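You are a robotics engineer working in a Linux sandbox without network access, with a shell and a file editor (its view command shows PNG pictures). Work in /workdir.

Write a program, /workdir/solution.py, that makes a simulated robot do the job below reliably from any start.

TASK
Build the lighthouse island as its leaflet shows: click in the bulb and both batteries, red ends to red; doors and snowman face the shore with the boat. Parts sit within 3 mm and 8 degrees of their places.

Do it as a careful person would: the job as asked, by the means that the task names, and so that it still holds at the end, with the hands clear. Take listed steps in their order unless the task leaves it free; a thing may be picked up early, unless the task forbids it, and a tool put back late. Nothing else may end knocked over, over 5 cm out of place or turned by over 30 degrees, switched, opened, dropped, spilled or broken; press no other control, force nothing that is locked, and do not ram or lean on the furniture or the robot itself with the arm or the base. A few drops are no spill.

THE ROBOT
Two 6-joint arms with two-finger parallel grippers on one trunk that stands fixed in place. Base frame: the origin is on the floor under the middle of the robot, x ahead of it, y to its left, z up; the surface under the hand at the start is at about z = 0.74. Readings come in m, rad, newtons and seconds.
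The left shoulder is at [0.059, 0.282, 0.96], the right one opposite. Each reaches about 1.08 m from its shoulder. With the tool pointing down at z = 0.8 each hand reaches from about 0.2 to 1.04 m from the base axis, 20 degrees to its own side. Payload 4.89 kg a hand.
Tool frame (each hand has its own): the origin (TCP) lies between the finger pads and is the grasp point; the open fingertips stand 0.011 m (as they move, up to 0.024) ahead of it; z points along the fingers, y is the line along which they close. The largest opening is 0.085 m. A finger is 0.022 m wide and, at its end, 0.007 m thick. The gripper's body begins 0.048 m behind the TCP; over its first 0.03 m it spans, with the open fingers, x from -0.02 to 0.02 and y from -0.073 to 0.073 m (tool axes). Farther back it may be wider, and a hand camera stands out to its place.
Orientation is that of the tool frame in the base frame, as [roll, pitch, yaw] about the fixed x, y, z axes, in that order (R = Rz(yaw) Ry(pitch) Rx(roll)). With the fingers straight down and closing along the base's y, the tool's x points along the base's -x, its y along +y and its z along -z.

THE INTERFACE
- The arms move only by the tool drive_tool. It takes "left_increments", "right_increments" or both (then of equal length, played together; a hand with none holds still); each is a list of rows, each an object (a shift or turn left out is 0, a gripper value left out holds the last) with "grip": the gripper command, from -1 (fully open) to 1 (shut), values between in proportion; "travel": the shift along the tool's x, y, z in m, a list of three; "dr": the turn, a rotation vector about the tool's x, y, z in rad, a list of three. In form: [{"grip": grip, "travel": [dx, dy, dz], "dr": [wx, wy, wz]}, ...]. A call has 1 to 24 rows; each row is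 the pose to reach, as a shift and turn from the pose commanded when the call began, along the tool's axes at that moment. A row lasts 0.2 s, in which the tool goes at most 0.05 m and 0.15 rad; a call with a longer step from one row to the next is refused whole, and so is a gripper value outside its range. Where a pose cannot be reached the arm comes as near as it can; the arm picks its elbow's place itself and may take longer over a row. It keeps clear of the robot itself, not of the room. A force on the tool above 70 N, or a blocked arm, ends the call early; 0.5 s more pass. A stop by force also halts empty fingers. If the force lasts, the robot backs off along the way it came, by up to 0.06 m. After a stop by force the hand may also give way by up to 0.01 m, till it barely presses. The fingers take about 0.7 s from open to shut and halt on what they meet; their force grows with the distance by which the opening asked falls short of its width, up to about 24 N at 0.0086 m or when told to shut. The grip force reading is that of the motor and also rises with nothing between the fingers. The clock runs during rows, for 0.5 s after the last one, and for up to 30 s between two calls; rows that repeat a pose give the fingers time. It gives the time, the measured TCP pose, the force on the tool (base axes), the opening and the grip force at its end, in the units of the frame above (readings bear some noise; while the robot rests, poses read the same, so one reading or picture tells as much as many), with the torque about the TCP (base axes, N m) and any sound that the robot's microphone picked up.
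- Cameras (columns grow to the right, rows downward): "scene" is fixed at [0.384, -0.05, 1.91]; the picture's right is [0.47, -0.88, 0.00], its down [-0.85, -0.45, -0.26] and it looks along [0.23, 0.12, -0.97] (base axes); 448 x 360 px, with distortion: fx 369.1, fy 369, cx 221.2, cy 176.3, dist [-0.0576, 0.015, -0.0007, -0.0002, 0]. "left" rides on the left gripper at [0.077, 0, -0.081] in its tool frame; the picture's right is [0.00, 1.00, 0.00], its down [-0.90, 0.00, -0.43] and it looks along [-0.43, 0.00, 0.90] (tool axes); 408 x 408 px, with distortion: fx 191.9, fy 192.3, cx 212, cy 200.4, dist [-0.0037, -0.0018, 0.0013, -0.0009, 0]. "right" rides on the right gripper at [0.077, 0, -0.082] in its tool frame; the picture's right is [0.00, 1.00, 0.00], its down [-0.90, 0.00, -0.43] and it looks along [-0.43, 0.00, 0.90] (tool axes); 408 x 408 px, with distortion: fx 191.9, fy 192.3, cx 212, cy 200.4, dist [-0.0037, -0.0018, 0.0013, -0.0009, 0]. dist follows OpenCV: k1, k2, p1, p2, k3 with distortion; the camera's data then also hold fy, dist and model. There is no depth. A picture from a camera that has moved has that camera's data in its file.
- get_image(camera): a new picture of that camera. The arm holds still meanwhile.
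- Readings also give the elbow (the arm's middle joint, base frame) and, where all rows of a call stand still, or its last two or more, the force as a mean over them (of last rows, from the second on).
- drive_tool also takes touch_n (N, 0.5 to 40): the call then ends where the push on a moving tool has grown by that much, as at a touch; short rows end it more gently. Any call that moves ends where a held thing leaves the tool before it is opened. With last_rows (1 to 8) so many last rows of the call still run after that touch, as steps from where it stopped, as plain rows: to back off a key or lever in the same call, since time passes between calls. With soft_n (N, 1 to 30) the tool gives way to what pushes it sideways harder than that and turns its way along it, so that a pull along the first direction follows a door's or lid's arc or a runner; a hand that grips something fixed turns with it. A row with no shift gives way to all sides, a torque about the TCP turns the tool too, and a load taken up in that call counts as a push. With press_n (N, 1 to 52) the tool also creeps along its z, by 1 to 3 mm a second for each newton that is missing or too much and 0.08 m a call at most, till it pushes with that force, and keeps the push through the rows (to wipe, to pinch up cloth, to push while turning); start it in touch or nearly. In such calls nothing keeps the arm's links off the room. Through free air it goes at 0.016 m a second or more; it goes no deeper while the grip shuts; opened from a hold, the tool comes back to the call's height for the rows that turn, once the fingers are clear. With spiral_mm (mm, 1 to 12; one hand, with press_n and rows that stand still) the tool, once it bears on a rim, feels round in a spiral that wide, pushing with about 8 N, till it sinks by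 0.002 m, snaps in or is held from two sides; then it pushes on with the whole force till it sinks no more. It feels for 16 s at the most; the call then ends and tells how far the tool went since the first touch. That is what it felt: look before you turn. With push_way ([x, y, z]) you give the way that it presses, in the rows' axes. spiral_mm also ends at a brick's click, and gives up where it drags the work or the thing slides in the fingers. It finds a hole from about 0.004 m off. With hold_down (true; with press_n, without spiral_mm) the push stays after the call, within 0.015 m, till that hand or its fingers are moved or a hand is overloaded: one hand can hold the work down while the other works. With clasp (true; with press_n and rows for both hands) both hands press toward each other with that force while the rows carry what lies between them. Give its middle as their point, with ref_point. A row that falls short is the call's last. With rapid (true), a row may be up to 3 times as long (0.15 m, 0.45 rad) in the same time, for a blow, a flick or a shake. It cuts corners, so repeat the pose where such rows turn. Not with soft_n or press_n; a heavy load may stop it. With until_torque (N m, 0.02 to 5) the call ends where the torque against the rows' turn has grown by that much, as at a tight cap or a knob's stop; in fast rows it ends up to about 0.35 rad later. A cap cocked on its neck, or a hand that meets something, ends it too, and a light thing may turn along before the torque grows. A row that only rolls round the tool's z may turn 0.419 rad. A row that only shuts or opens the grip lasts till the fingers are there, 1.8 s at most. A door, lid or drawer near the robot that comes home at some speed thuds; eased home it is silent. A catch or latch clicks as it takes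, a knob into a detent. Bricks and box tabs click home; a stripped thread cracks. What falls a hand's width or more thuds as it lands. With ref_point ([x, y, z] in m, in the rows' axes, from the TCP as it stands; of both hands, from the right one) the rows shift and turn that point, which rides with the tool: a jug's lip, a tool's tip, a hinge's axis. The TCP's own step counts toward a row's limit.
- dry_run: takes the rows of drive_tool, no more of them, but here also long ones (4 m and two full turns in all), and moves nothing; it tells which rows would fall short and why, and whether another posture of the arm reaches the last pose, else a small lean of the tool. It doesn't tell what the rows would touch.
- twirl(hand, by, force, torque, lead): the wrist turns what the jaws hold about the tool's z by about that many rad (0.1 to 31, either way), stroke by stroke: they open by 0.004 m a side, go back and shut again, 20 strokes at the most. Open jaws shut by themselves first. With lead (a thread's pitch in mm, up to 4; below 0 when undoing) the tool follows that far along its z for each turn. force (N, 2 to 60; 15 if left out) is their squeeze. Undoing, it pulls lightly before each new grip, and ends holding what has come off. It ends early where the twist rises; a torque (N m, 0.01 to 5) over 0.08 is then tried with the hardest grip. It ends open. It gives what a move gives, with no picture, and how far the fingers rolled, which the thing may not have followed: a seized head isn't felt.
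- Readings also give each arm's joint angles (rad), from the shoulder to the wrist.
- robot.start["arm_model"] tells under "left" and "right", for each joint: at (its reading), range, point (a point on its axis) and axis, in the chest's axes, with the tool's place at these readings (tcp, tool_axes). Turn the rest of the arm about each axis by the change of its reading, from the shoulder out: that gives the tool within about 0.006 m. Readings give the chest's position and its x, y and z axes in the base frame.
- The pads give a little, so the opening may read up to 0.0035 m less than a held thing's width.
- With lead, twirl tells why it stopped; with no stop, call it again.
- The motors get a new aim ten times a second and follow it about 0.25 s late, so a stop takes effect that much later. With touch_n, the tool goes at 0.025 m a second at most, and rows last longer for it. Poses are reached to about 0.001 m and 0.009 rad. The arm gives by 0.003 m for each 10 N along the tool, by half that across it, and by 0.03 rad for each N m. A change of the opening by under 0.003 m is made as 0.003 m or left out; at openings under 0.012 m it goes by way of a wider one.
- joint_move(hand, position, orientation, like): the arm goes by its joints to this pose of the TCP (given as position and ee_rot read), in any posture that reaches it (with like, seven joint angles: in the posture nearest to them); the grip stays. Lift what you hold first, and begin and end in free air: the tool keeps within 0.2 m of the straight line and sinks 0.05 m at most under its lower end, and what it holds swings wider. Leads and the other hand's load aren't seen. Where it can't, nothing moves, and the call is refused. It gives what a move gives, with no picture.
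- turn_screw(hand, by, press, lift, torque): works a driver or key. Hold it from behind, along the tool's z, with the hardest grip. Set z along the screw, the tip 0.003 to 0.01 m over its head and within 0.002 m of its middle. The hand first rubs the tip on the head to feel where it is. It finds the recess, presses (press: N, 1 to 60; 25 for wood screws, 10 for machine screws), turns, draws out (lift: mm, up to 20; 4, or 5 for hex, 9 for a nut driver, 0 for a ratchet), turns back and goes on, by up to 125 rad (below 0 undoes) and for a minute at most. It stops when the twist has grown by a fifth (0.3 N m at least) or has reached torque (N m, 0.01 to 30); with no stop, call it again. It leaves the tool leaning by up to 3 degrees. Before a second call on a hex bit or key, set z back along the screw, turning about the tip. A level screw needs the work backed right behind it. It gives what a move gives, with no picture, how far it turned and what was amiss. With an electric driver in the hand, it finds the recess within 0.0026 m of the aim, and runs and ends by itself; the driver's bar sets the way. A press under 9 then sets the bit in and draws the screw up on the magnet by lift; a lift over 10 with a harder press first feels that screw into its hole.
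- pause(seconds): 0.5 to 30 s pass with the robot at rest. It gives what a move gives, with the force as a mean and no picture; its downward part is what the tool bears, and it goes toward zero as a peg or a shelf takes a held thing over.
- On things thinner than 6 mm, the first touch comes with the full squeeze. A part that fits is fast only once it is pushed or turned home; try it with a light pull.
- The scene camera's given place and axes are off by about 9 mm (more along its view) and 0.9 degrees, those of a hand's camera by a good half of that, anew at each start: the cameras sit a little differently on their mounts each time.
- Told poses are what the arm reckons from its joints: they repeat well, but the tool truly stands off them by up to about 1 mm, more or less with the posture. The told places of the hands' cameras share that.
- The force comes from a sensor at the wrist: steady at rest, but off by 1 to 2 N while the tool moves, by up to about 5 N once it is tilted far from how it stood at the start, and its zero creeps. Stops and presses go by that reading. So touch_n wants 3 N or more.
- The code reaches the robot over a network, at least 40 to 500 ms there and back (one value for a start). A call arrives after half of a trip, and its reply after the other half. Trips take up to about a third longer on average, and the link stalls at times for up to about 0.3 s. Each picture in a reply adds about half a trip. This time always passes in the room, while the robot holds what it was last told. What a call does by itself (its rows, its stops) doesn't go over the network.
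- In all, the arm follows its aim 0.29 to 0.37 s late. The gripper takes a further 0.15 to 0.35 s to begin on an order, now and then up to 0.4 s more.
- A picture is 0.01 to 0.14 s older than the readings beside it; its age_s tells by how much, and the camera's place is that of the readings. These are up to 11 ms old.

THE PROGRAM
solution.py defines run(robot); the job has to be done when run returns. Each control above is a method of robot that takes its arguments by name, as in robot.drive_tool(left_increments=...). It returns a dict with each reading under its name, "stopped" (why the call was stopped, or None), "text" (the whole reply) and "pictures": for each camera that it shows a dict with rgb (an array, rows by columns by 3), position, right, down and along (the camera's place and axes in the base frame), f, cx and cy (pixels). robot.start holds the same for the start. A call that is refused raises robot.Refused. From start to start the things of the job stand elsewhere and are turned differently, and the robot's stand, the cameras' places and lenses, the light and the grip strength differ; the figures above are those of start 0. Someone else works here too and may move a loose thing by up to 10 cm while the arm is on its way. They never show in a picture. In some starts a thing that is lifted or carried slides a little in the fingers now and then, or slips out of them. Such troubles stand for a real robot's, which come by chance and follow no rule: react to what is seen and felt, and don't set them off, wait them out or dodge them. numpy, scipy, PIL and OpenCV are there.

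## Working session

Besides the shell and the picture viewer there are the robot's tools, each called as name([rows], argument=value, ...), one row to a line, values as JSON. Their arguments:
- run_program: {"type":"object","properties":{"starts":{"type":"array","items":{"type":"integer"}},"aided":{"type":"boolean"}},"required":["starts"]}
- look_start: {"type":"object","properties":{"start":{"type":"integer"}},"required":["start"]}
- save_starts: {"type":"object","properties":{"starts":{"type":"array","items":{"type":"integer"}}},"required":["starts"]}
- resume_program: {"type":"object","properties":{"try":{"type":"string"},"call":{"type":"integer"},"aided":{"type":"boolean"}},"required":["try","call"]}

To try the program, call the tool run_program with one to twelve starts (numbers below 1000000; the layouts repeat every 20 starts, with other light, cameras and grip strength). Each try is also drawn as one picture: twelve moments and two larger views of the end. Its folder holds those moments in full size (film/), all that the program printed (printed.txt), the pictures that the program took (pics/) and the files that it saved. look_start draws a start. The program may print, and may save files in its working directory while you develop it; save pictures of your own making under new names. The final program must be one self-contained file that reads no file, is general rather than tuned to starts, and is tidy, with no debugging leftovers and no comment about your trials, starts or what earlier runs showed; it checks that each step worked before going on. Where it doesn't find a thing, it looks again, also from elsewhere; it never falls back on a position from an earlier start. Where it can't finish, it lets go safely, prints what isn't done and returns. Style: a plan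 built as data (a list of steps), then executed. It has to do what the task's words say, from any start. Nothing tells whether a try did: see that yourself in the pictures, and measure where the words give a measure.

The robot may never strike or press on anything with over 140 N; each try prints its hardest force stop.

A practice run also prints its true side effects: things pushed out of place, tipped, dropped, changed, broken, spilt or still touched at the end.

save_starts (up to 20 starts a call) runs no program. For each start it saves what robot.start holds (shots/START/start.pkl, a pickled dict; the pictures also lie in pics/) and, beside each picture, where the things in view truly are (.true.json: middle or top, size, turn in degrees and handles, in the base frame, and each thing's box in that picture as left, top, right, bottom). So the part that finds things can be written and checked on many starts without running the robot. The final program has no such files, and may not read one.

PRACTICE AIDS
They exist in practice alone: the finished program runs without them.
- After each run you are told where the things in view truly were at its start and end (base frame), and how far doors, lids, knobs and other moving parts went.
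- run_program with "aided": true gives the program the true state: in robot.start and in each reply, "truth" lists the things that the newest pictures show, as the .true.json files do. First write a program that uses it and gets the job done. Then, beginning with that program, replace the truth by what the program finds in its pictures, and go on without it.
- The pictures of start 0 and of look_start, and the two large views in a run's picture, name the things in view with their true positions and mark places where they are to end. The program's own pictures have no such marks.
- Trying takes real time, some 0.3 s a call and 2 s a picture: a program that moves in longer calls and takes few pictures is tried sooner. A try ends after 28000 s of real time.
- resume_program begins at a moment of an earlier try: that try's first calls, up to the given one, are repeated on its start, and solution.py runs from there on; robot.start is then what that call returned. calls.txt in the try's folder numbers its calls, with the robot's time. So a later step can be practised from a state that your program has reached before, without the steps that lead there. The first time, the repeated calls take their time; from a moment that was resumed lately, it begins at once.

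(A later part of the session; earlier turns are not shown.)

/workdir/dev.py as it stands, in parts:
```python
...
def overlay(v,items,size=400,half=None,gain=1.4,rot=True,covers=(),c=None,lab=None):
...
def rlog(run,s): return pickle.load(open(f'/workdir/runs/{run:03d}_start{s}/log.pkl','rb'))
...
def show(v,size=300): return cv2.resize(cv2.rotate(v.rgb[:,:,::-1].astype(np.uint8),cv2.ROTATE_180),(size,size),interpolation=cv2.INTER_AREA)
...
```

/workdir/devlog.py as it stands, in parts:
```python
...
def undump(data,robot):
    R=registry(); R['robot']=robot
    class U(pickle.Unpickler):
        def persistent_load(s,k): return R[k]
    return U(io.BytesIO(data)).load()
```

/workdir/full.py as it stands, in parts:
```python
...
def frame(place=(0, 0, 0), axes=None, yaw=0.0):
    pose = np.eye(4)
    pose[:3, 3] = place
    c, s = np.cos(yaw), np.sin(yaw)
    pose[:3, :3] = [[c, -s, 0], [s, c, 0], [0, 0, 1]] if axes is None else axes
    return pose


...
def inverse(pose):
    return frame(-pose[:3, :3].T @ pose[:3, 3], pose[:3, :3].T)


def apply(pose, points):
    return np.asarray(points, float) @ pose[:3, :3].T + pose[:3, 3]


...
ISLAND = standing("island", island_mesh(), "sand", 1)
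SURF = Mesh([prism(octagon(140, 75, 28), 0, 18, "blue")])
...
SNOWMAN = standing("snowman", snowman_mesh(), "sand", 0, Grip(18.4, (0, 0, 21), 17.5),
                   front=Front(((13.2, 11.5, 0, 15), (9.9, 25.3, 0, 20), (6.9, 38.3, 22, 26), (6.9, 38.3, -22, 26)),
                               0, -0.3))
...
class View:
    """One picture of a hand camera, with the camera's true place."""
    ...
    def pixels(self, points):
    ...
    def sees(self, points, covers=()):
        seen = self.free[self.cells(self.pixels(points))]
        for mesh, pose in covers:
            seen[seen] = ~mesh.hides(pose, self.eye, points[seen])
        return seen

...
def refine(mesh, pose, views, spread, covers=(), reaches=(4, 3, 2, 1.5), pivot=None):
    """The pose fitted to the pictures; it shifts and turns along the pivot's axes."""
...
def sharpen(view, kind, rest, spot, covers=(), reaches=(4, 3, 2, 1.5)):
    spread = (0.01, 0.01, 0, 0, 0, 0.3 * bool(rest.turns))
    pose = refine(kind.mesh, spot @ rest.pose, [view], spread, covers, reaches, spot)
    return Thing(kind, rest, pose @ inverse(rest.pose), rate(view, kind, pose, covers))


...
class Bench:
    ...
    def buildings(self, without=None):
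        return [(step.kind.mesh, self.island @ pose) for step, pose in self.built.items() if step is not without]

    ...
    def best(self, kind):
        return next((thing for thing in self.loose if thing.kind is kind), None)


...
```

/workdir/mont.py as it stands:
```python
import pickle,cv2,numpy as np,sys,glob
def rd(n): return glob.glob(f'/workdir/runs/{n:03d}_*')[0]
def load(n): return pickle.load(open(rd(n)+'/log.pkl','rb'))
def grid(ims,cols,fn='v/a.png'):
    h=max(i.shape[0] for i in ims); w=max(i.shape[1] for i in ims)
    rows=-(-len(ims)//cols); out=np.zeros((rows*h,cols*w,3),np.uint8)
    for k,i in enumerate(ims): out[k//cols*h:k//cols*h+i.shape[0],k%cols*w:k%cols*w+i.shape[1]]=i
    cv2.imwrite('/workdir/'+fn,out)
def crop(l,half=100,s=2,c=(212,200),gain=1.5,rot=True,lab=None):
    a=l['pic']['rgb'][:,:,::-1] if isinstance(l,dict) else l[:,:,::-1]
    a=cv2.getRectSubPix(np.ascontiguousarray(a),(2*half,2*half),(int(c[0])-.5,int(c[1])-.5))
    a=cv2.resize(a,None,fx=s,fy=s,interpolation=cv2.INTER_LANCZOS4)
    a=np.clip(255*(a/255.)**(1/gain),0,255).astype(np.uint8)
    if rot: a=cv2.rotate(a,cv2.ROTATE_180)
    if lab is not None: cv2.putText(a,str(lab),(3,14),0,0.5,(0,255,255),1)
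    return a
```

```bash
cd /workdir && cat >> dev.py <<'P'
from devlog import undump
class _R: pass
def state(D,name): return undump(D['states'][name][1],_R())
def pic(D,i,b=None):
    b=b or state(D,list(D['states'])[0]); n,kw,r=D['log'][i]; h=[x for x in b.hands if x.name==kw['camera']][0]
    op=[r for n,k,r in D['log'][:i] if n!='get_image' and 'refused' not in r][-1][h.name+'_width']
    return View(r['pictures'][h.name],h.mount,op,h.tint)
def pics(D,a,b): return [i for i in range(a,min(b+1,len(D['log']))) if D['log'][i][0]=='get_image']
def calls(D,a,b):
    for i,(n,kw,r) in enumerate(D['log']):
        if a<=i<=b:
            if n!='drive_tool' or 'refused' in r: print(i,n,r.get('refused','')); continue
            k=[k for k in kw if 'increments' in k][0]; h=k.split('_')[0]
            print(i,h[0],len(kw[k]),(np.array(kw[k][-1]['travel'])*1e3).round(1),{a:b for a,b in kw.items() if a!=k},r['clock'],(np.array(r[h+'_position'])*1e3).round(1),r[h+'_ft_force'],r[h+'_ft_torque'],r[h+'_width'],(r['stopped'] or '')[:60],r['text'].split('heard')[1][:30] if 'heard' in r['text'] else '')
P
python - <<'P'
from dev import *
D=rlog(12,2); b=state(D,'gallery'); I=b.bench.island
calls(D,160,203)
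ims=[]
for i in pics(D,161,203):
    v=pic(D,i); p=apply(I,(-.085,.018,.166))
    c=np.round(v.pixels(p)).astype(int)
    if not v.sees(p[None])[0] and i not in (182,): ims.append(show(v,380)); continue
    ims.append(overlay(v,[],size=380,half=80,c=c,lab=i))
grid(ims,4)
P
```

```text
160 get_image 
161 l 10 [252.6 -72.6 168.4] {} 319.2 [556.3 238.3 799.8] [-0.1, 0.5, 0.7] [-0.04, -0.01, -0.01] 0.0668  
162 get_image 
163 l 3 [ 0.8 -1.2 35.5] {'touch_n': 7} 322.2 [555.2 238.9 764.4] [-0.1, 0.0, 0.7] [0.01, -0.01, 0.01] 0.0668  
164 l 1 [0. 0. 0.] {} 324.5 [555.1 238.9 764.5] [-0.2, 0.0, 0.5] [0.03, -0.02, 0.01] 0.0544  
165 l 12 [-270.4   -5.8 -186.1] {} 328.0 [619.8 -24.6 949.3] [-0.1, 1.7, 0.4] [-0.23, 0.0, 0.01] 0.0544  
166 get_image 
167 l 4 [46.6  0.5  3.9] {} 330.3 [629.5  21.5 945.8] [-0.3, 0.4, 0.1] [-0.05, -0.06, 0.0] 0.0544  
168 l 2 [-0.1 -0.9 29.7] {'touch_n': 6} 332.4 [628.7  21.6 925.3] [-0.3, 0.4, 1.6] [-0.02, -0.02, 0.01] 0.0544 stopped in row 2 (left hand): the force on the tool changed  
169 get_image 
170 l 1 [0. 0. 0.] {} 335.2 [628.7  21.6 925.3] [-0.3, 0.6, 0.8] [-0.06, -0.07, 0.0] 0.062  
171 l 6 [-35.5  -1.9 -63.2] {} 337.5 [620.6 -13.  988.5] [0.0, 0.9, 0.3] [-0.12, -0.01, -0.03] 0.0852  
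172 get_image 
173 l 24 [298.5  43.  185.9] {} 344.0 [738.  263.9 800.9] [-0.1, 0.7, 0.5] [-0.04, -0.07, 0.01] 0.0276  
174 l 2 [-8.   1.6 -0.6] {} 345.4 [738.9 271.5 799.2] [-0.2, 0.4, 0.6] [-0.01, -0.05, 0.03] 0.0276  
175 get_image 
176 l 3 [-10.5  -0.7  29.1] {'touch_n': 7} 348.2 [739.6 271.6 768.7] [-0.6, 0.6, 1.1] [-0.01, -0.11, 0.03] 0.0276  
177 l 1 [0. 0. 0.] {} 349.8 [739.6 271.6 768.6] [-0.7, 0.7, 1.1] [-0.02, -0.13, 0.05] 0.0128  
178 l 20 [320.4  92.8 -97.4] {} 354.9 [594.5  27.9 969.4] [-0.6, 1.0, 3.4] [0.0, 0.47, -0.09] 0.0128  
179 get_image 
180 l 2 [ 1.9 -1.6 14.7] {} 356.8 [606.4  24.3 962.2] [-0.5, -0.2, 4.0] [0.07, 0.53, 0.06] 0.0128  
181 l 2 [24.5 -0.   8.5] {'touch_n': 6} 358.8 [606.2  24.5 945.4] [-0.2, 0.3, 3.4] [0.03, 0.47, -0.01] 0.0 stopped in row 2 (left hand): the force on the tool changed  
182 l 1 [0. 0. 0.] {} 360.4 [606.   24.6 945.7] [-0.2, 0.3, 3.3] [0.02, 0.45, 0.0] 0.008  
183 l 13 [-65.8   0.4   0.5] {} 364.0 [ 628.8   19.6 1008. ] [0.0, 0.7, 0.3] [-0.09, -0.01, -0.02] 0.008  
184 get_image 
185 l 1 [0. 0. 0.] {} 366.1 [ 628.8   19.8 1008.1] [-0.2, 0.7, 0.4] [-0.1, -0.03, -0.01] 0.0  
186 l 3 [ 0.4  0.5 56.7] {'touch_n': 5} 369.3 [628.7  20.6 950.8] [-0.5, 1.0, 0.5] [-0.12, -0.07, 0.0] 0.0  
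187 l 5 [0. 0. 0.] {'press_n': 10} 371.3 [629.1  20.5 941.8] [-1.2, 1.3, 11.5] [-0.04, -0.04, 0.0] 0.0  
188 l 5 [0. 0. 0.] {'press_n': 20} 373.3 [629.2  20.  941.3] [-2.4, 2.2, 20.1] [-0.01, 0.01, -0.01] 0.0  
189 l 5 [0. 0. 0.] {'press_n': 30} 375.3 [629.4  20.  940.9] [-2.2, 1.9, 28.0] [-0.07, -0.09, -0.01] 0.0  
190 l 2 [  0.6   0.4 -36.5] {} 376.7 [627.2  20.6 963.5] [0.2, 1.4, 0.0] [-0.2, 0.02, -0.03] 0.0  
191 l 5 [-36.3  -2.8 -39.3] {} 378.8 [ 664.7   21.  1002.1] [-0.6, 0.5, 0.0] [-0.05, -0.09, -0.03] 0.0844  
192 get_image 
193 l 13 [232.7 319.9 183.6] {} 383.1 [431.6 340.  819.5] [0.3, 0.3, 0.2] [-0.03, 0.03, 0.0] 0.0464  
194 get_image 
195 l 3 [-0.3  0.2 41.4] {'touch_n': 7} 386.3 [432.2 341.  777.5] [0.1, 0.5, 0.9] [-0.06, 0.0, -0.01] 0.0464  
196 l 1 [0. 0. 0.] {} 388.5 [432.3 341.  777.5] [-0.7, 0.5, 0.5] [-0.05, -0.12, 0.0] 0.0328  
197 l 16 [ -51.3 -396.4 -184.1] {} 392.8 [674.4  23.2 961.8] [-0.3, 1.1, 0.4] [-0.14, -0.06, 0.0] 0.0328  
198 get_image 
199 l 4 [46.2  0.  -9. ] {} 395.1 [628.7  20.1 970.4] [-0.1, 1.1, 0.1] [-0.14, 0.0, -0.01] 0.0328  
200 l 2 [ 0.7  0.2 29.4] {'touch_n': 6} 396.8 [628.5  20.6 960.3] [-0.3, 0.5, 1.8] [-0.05, -0.07, -0.01] 0.0328 stopped in row 2 (left hand): the force on the tool changed  
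201 get_image 
202 l 1 [0. 0. 0.] {} 398.9 [628.5  20.7 960.3] [-0.1, 0.7, 1.0] [-0.1, -0.02, 0.0] 0.0412  
203 l 6 [-35.6  -3.4 -47.4] {} 401.2 [ 664.3   19.7 1007.1] [-0.1, 0.5, 0.1] [-0.06, -0.04, -0.02] 0.0852  
```

View /workdir/v/a.png

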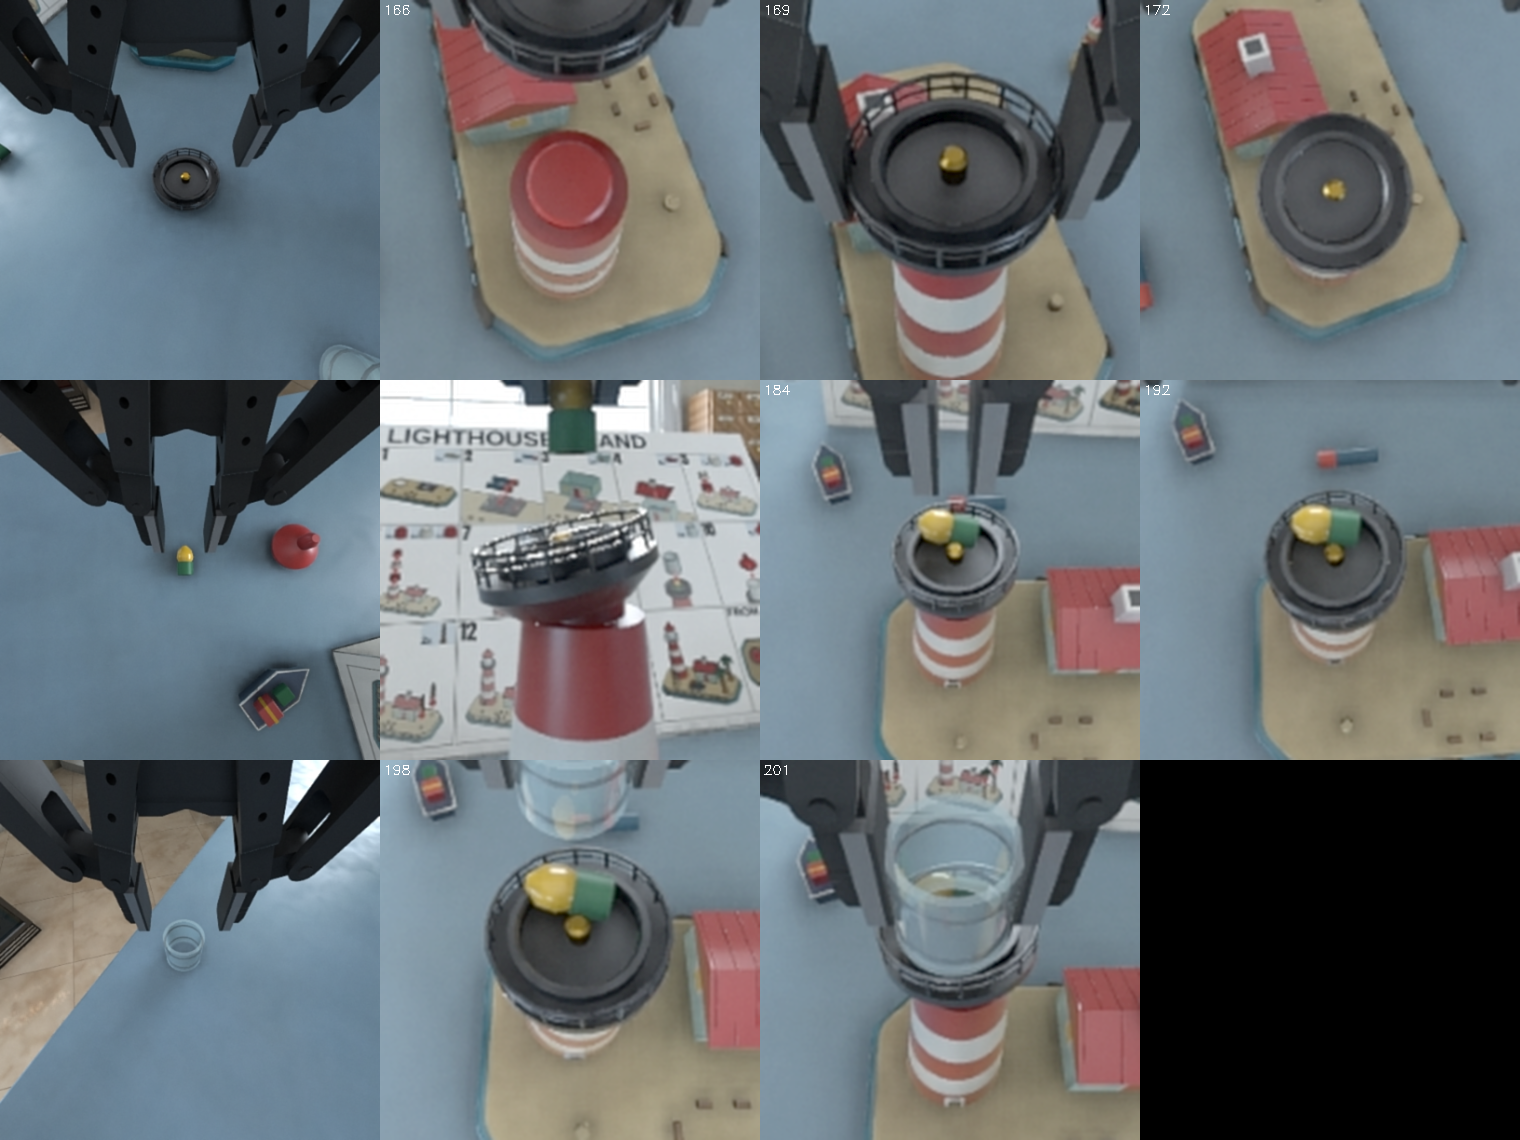

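```bash
cd /workdir && python - <<'P'
from dev import *
D=rlog(12,1)
calls(D,48,58); calls(D,90,101)
ims=[]
for i in pics(D,49,56)+pics(D,90,100):
    v=pic(D,i)
    ims.append(overlay(v,[],size=400,half=130,c=np.array([212,280]),lab=i))
D=rlog(12,2)
for i in pics(D,262,277):
    v=pic(D,i)
    ims.append(overlay(v,[],size=400,half=130,c=np.array([212,240]),lab=i))
grid(ims,4)
P
```

```text
48 get_image 
49 r 19 [-198.8  489.9  128.7] {} 93.8 [788.3  29.5 801.4] [-0.3, -0.2, 0.0] [0.01, -0.04, 0.01] 0.0273  
50 get_image 
51 r 3 [ 1.5 -2.3 32.7] {'touch_n': 7} 96.3 [791.5  28.3 768.4] [-0.3, -0.2, 0.2] [0.01, -0.03, 0.01] 0.0273  
52 r 1 [0. 0. 0.] {} 97.7 [791.5  28.3 768.4] [-0.2, -0.2, 0.2] [0.04, -0.04, 0.0] 0.014  
53 r 14 [-142.5  269.8  -65.3] {} 101.5 [496.9 109.7 834.1] [0.3, -0.2, -0.6] [0.02, 0.06, -0.01] 0.0136  
54 get_image 
55 r 4 [46.5 -0.4  7.5] {} 103.4 [543.5 110.  825.8] [0.2, -0.1, 0.0] [0.0, 0.01, 0.0] 0.0136  
56 r 2 [ 0.1  0.7 22.2] {'touch_n': 6} 105.2 [543.8 109.7 810. ] [-0.5, 0.1, 0.4] [-0.03, -0.07, -0.01] 0.0136 stopped in row 2 (right hand): the force on the tool changed 
57 r 1 [0. 0. 0.] {} 106.6 [543.9 109.7 810. ] [0.5, 0.0, 0.1] [-0.01, 0.08, -0.01] 0.0217  
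58 r 4 [ -0.8   0.2 -51.1] {} 108.3 [542.7 109.5 861.6] [-0.1, 0.5, -0.2] [-0.06, -0.02, -0.01] 0.0217  
90 get_image 
91 r 3 [-0.4  0.1 36.2] {'touch_n': 7} 165.1 [ 524.6 -387.3  779. ] [-0.9, 0.5, 0.3] [-0.08, -0.14, 0.01] 0.0738  
92 r 1 [0. 0. 0.] {} 167.2 [ 524.5 -387.2  779.1] [-0.4, 0.4, 0.5] [-0.05, -0.06, 0.0] 0.0598  
93 r 24 [128.4 414.9 -75.9] {} 172.9 [473.1  43.9 854.5] [0.3, -0.3, -0.2] [0.03, 0.04, 0.0] 0.0598  
94 r 5 [-22.6 -45.4  31.8] {} 174.8 [467.6  94.3 823.1] [0.2, 0.5, -0.2] [-0.1, 0.04, 0.01] 0.0598  
95 get_image 
96 r 4 [75.8 -0.8 -8.1] {} 177.0 [544.   94.6 831.2] [0.1, -0.2, -0.8] [0.01, -0.01, 0.01] 0.0598  
97 r 2 [-0.2  0.3 29.9] {'touch_n': 6} 178.8 [542.9  95.  814.9] [-0.4, 0.7, -0.1] [-0.04, 0.02, -0.01] 0.0598 stopped in row 2 (right hand): the force on the tool changed 
98 get_image 
99 r 1 [0. 0. 0.] {} 180.5 [543.4  94.9 814.9] [0.0, 0.7, -0.4] [-0.12, -0.02, 0.01] 0.0679  
100 r 6 [-34.7  -8.9 -51.6] {} 182.6 [508.7 103.6 866.8] [-0.4, 0.3, -0.4] [-0.04, -0.05, -0.02] 0.0847  
101 get_image 
```

View /workdir/v/a.png

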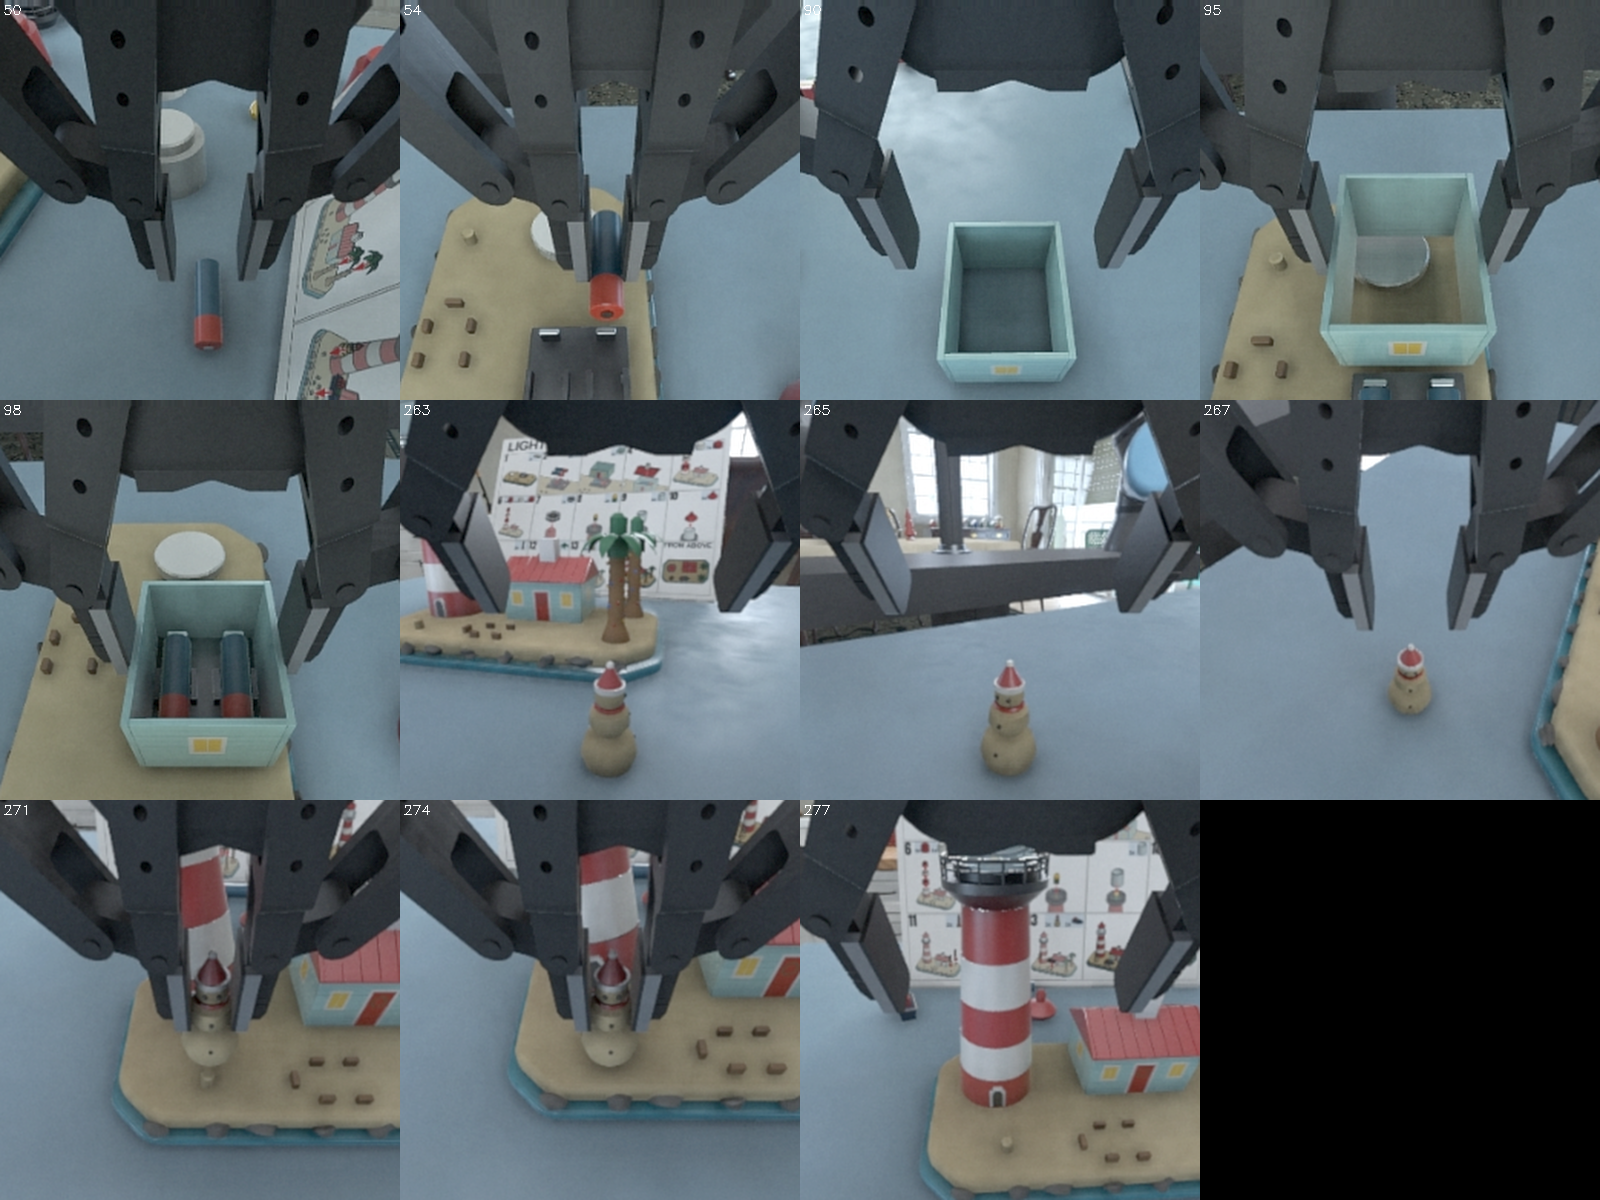

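```bash
cd /workdir && python - <<'P'
from dev import *
D=rlog(12,2); calls(D,266,277)
b=state(D,'boat'); I=b.bench.island
ims=[]
b0=state(D,'snowman'); th=b0.bench.best(SNOWMAN)
v=pic(D,267); th=sharpen(v,SNOWMAN,th.rest,th.spot)
ims.append(overlay(v,[th.body],size=520,half=50))
tool=frame(D['log'][269][2]['right_position'],Rotation.from_euler('xyz',D['log'][269][2]['right_ee_rot']).as_matrix())
held=inverse(tool)@th.pose
for i in (271,274):
    v=pic(D,i)
    I2=refine(ISLAND.mesh,I,[v],(.003,.003,0,0,0,.02),b.bench.buildings()[:-1])
    print((I2-I)[:2,3]*1e3)
    c=np.round(v.pixels(apply(v.tool@held,(0,0,.01)))).astype(int)
    ims.append(overlay(v,[(SNOWMAN.mesh,v.tool@held),(ISLAND.mesh,I2)],size=520,half=60,c=c,lab=i))
ims.append(show(pic(D,277),520))
ims.append(cv2.resize(cv2.imread(sorted(glob.glob('runs/012_start2/film/*'))[-1]),(520,520)))
v=pic(D,271); ims.append(overlay(v,[(ISLAND.mesh,I2)],size=520,half=150,c=c,lab=i))
grid(ims,3)
P
```

```text
266 r 9 [-6.7  2.1 -7.4] {} 524.0 [ 475.9 -194.   839.6] [-0.9, 0.4, 0.3] [-0.04, -0.15, -0.05] 0.0324  
267 get_image 
268 r 3 [ 9.4 -0.9 53.6] {'touch_n': 7} 527.8 [ 476.5 -193.   785.5] [-0.8, 0.1, -0.6] [0.02, -0.12, -0.04] 0.0324  
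269 r 1 [0. 0. 0.] {} 529.4 [ 476.4 -193.   785.7] [-1.3, 0.2, 0.4] [-0.02, -0.18, -0.05] 0.0184  
270 r 22 [-129.  -186.1  -29.4] {} 534.8 [568.2  10.  836. ] [-0.9, 0.0, 0.1] [-0.01, -0.12, -0.04] 0.0188  
271 get_image 
272 r 1 [ 7.9  0.8 -1.5] {} 536.5 [559.8   9.5 836.8] [-1.2, -0.1, 0.4] [-0.01, -0.16, -0.04] 0.0188  
273 r 2 [ 5.5  0.3 29.9] {'touch_n': 6} 538.6 [560.    9.8 818.4] [-0.8, 0.1, 0.7] [-0.01, -0.12, -0.04] 0.0184 stopped in row 2 (right hand): the force on the tool changed 
274 get_image 
275 r 1 [0. 0. 0.] {} 541.1 [559.9   9.8 818.5] [-1.2, 0.1, 0.4] [-0.01, -0.16, -0.04] 0.026  
276 r 6 [-12.9   0.1 -62.5] {} 543.3 [561.5  10.2 882.8] [-1.5, 0.0, 0.5] [-0.02, -0.18, -0.04] 0.0852  
277 get_image 
[ 0.279 -0.265]
[-0.266 -0.398]
```

View /workdir/v/a.png

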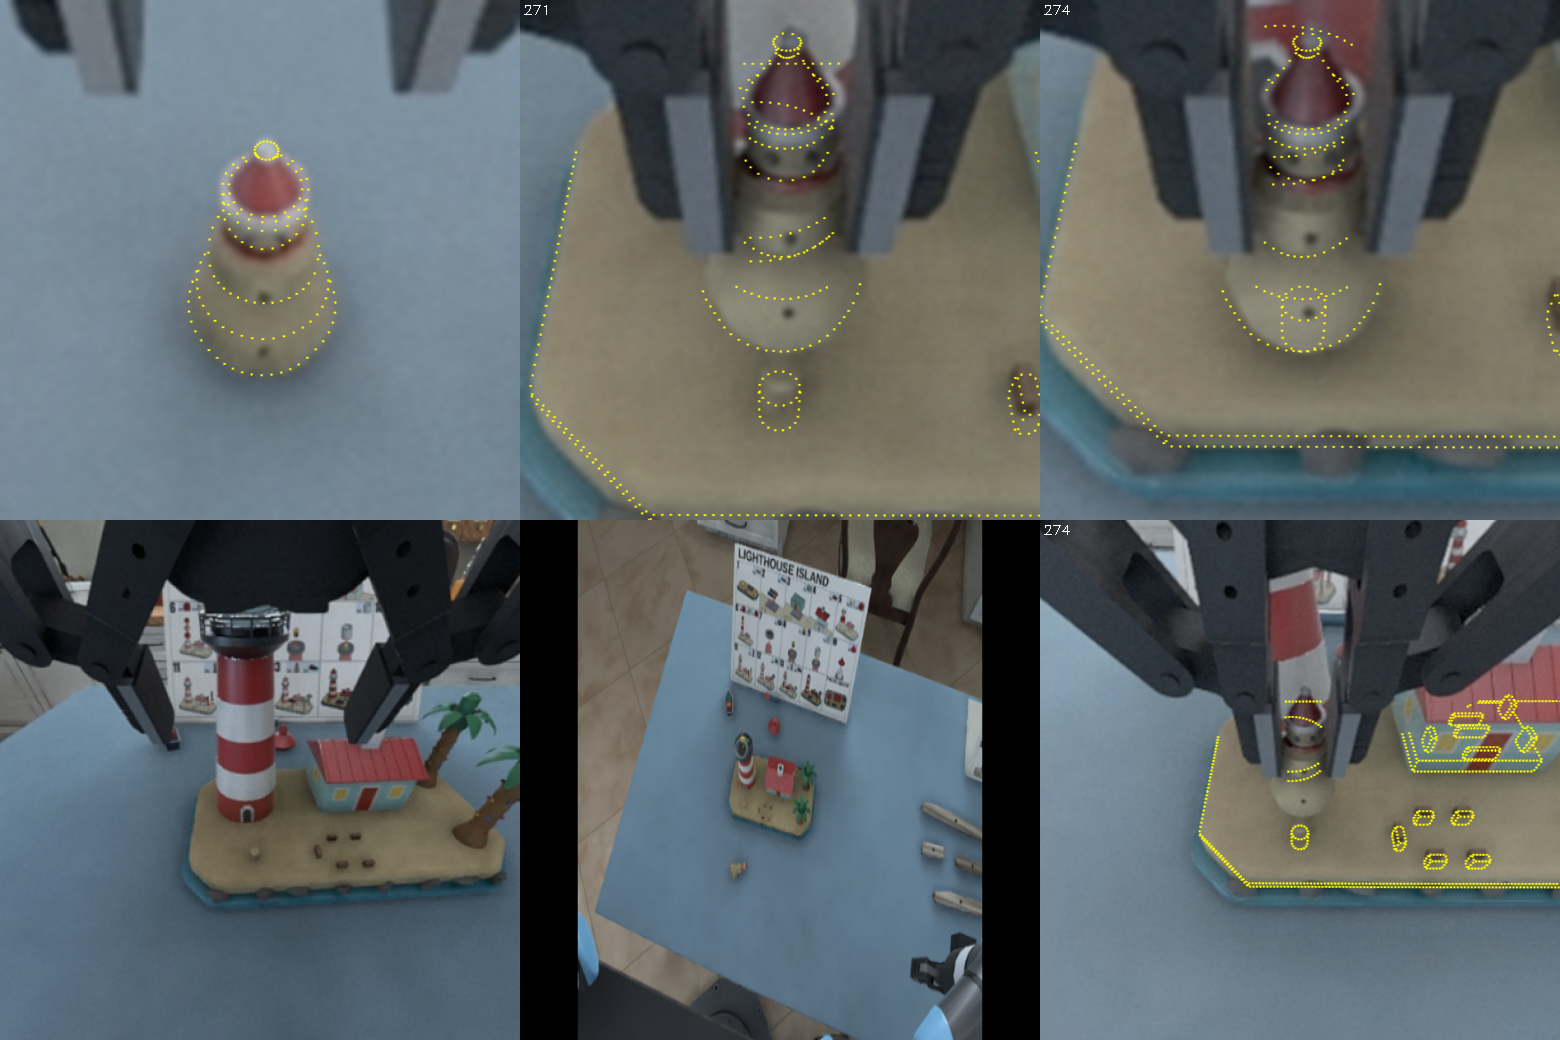

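```bash
cd /workdir && python - <<'P'
from dev import *
D=rlog(12,2)
b=state(D,'boat'); I=b.bench.island
ims=[]
v=pic(D,263)
for p in ((.12,-.06,.02),(0,-.06,.02)):
    c=np.round(v.pixels(apply(I,p))).astype(int)
    ims.append(overlay(v,[(ISLAND.mesh,I),(SURF,I)],size=520,half=36,c=c))
v=pic(D,277)
for p in ((-.11,-.05,.02),(0,-.046,.02)):
    c=np.round(v.pixels(apply(I,p))).astype(int)
    ims.append(overlay(v,[],size=520,half=40,c=c))
b=state(D,'back battery'); I=b.bench.island
for i in (13,11):
    v=pic(D,i); ims.append(overlay(v,[(ISLAND.mesh,I)],size=520))
grid(ims,3)
P
cat m_base.py | head -60; cat meas.py | head -60
```

```text
from meas import *
def octa(a,b,c): return np.array([[a-c,-b],[a,-b+c],[a,b-c],[a-c,b],[-a+c,b],[-a,b-c],[-a,-b+c],[-a+c,-b]],float)
def base(P):
    g=type('G',(),P); H=g.H
    out=[prism(octa(g.sa,g.sb,g.sc),octa(g.sa,g.sb,g.sc),H-6,H,'sand'),
      lathe([(0,H),(g.dr,H),(g.dr,H+g.dh-g.dc),(g.dr-g.dc,H+g.dh),(0,H+g.dh)],'white',32,(g.dx,g.dy)),
      box(g.px-g.pa,g.px+g.pa,g.py-g.pb,g.py+g.pb,H,H+g.ph,'dark')]
    Z=H+g.ph
    for s in (1,-1):
        y=g.py+s*g.by
        out+=[box(g.r0,g.r1,y-g.rw,y+g.rw,Z,Z+g.rh,'red'),box(g.w0,g.w1,y-g.rw,y+g.rw,Z,Z+g.rh,'white')]
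        for q in (1,-1): out.append(box(g.c0,g.c1,y+q*g.ci,y+q*g.co,Z,Z+g.ch,'dark'))
    for k in '123': out.append(peg(P['x'+k],P['y'+k],g.pr,H,H+g.pgh,'sand'))
    for x in (g.k0,g.k1):
        for s in (1,-1): out.append(box(x-g.ka,x+g.ka,g.ky+s*g.ki,g.ky+s*g.ko,H,H+g.kh,'brown'))
    out.append(box(g.s0,g.s1,g.ky-g.sw,g.ky+g.sw,H,H+g.kh,'brown'))
    return out
G=dict(H=24,sa=131,sb=67,sc=25,dr=23,dh=6,dc=0.8,dx=-83,dy=15,px=22,py=29,pa=35,pb=26,ph=6,by=15,r0=48,r1=51,w0=-7,w1=-4,rw=5,rh=12,c0=13,c1=31,ci=8,co=10,ch=7,
  x1=105,y1=32,x2=100,y2=-42,x3=-78,y3=-48,pr=4,pgh=8,k0=4,k1=-16,ka=3.5,ky=-45,ki=10.5,ko=14,kh=5,s0=-32.5,s1=-29,sw=4.5)
if __name__=='__main__':
    L=load(5); P=dict(G,bx=647,bw=45,**{'L'+k:0 for k in 'xyzabc'}); P['Bx']=647;P['By']=71;P['Bw']=45
    items=[(View(l['pic']),base,posef('B'),mountf('L'),0.0853,()) for l in L[:26]]
    cal=['L'+k for k in 'xyzabc']+['Bx','By','Bw']
    adjust(P,cal,items[:6],(10,8,6,4)); show(P,cal)
    adjust(P,cal+['H','sa','sb','sc','dr','dx','dy','px','py','pa','pb'],items,(8,6,4,3)); show(P,cal)
    adjust(P,cal+list(G),items,(5,4,3,3,2,2,1.5,1.5)); show(P,cal+list(G))
    pickle.dump(P,open('P_base.pkl','wb'))
    m=Mesh(base(P))
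    grid([overlay(items[i][0],m,posef('B')(P),900) for i in (3,6,8,17)],2)
# offline: parametric bundle adjustment on edges
from core import *
from mont import *
import re
def fingers(w,m=2):
    h=w*500; tip=11+np.sqrt(57.5**2-(h-5.7)**2)-44; P=[]
    for s in (1,-1):
        P.append(box(-11-m,11+m,s*(h-m),s*(h+8+m),tip-38,tip+m,'d'))
        P.append(box(-11-m,11+m,s*h,s*(h+20+m),tip-50,tip-18,'d'))
        P.append(box(-20-m,20+m,s*(h*0.6),s*(h+35),-70,tip-36,'d'))
    P.append(box(-35,35,-45,45,-100,-48,'d'))
    return Mesh(P)
CAM=frame([0.077,0,-0.0811],Rot.from_euler('xyz',[0.4433,0,np.pi/2]).as_matrix())
CAM[:3,:3]=np.array([[0,1,0],[-0.9033,0,-0.429],[-0.429,0,0.9033]]).T
def adjust(P,free,items,reaches=(6,4,3,2,1.5,1.5),prior={},verbose=True,minst=3):
    """P: dict of scalars. items: list of (view, model(P)->pieces, pose(P)->T, mount(P)->T(4x4), width, others)"""
    for reach in reaches:
        obs=[]; meshes={}
        for v,model,pose,mount,w,oth in items:
            if model not in meshes: meshes[model]=Mesh(model(P))
            m=meshes[model]; v.T=v.told@mount(P); T=pose(P)
            e,t,n,wt,sil=contour(m,T,v,others=([(fingers(w),v.told@inv(CAM))] if w is not None else [])+list(oth))
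            X=m.V[m.E[e,0]]*(1-t[:,None])+m.V[m.E[e,1]]*t[:,None]; u=v.project(app(T,X))
            off,st=find_edges(v,u,n,reach)
            obs.append((m.E[e],t,n,u+off[:,None]*n,wt*np.clip((st-minst)/10,0,1),m.pid[m.E[e,0]]))
        def res(P):
            Vs={mo:verts(mo(P)) for mo in meshes}; out=[]
            for (v,model,pose,mount,w,oth),(E,t,n,u,wt,_) in zip(items,obs):
                V=Vs[model]; X=V[E[:,0]]*(1-t[:,None])+V[E[:,1]]*t[:,None]
                out.append(((v.pix(app(inv(v.told@mount(P))@pose(P),X))-u)*n).sum(1))
            return np.concatenate(out)
        W=np.concatenate([o[4] for o in obs]); r=res(P)
        J=np.array([(res({**P,k:P[k]+0.01})-r)/0.01 for k in free]).T; dx=np.zeros(len(free))
        lam=np.array([prior.get(k,0.3) for k in free])
        for _ in range(6):
            w=W/(1+((r+J@dx)/(0.25*reach))**2)**2
            H=J.T@(J*w[:,None])+np.diag(lam); dx=-np.linalg.solve(H,J.T@(w*r))
        for k,d in zip(free,dx): P[k]+=d
        rr=r+J@dx
    for v,model,pose,mount,w_,oth in items: v.T=v.told@mount(P)
    if verbose: print('rms %.3f n %d'%(np.sqrt((w*rr**2).sum()/w.sum()),(w>0.2).sum()))
    return P,obs
def overlay(v,mesh,T,s=4,half=None,gain=1.5,others=(),rot=True,draw=True):
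    e,t,n,w,sil=contour(mesh,T,v,spacing=1.5,others=others); u=v.project(app(T,mesh.V[mesh.E[e,0]]*(1-t[:,None])+mesh.V[mesh.E[e,1]]*t[:,None]))
    U=v.project(app(T,mesh.V)); c=np.round((U.min(0)+U.max(0))/2).astype(int)
    if half is None: half=int((U.max(0)-U.min(0)).max()/2+6); s=s/(2*half)
    a=cv2.getRectSubPix(np.ascontiguousarray(v.rgb[:,:,::-1]),(2*half+1,2*half+1),(float(c[0]),float(c[1])))
    a=cv2.resize(a,None,fx=s,fy=s,interpolation=cv2.INTER_LANCZOS4); a=np.clip(255*(a/255.)**(1/gain),0,255).astype(np.uint8)
    if draw:
      for p in (u-c+half+0.5)*s-0.5: cv2.circle(a,tuple(np.round(p*16).astype(int).tolist()),10,(0,255,255),-1,cv2.LINE_AA,4)
    return cv2.rotate(a,cv2.ROTATE_180) if rot else a
def mountf(h): return lambda P: twist(np.array([P[h+k] for k in ('x','y','z','a','b','c')])*[MM,MM,MM,.01,.01,.01])
def posef(o): return lambda P: frame([P[o+'x']*MM,P[o+'y']*MM,(740+P.get(o+'z',0))*MM],yaw=np.radians(P[o+'w']))
def show(P,keys): print(', '.join(f'{k}={P[k]:.2f}' for k in keys))
```

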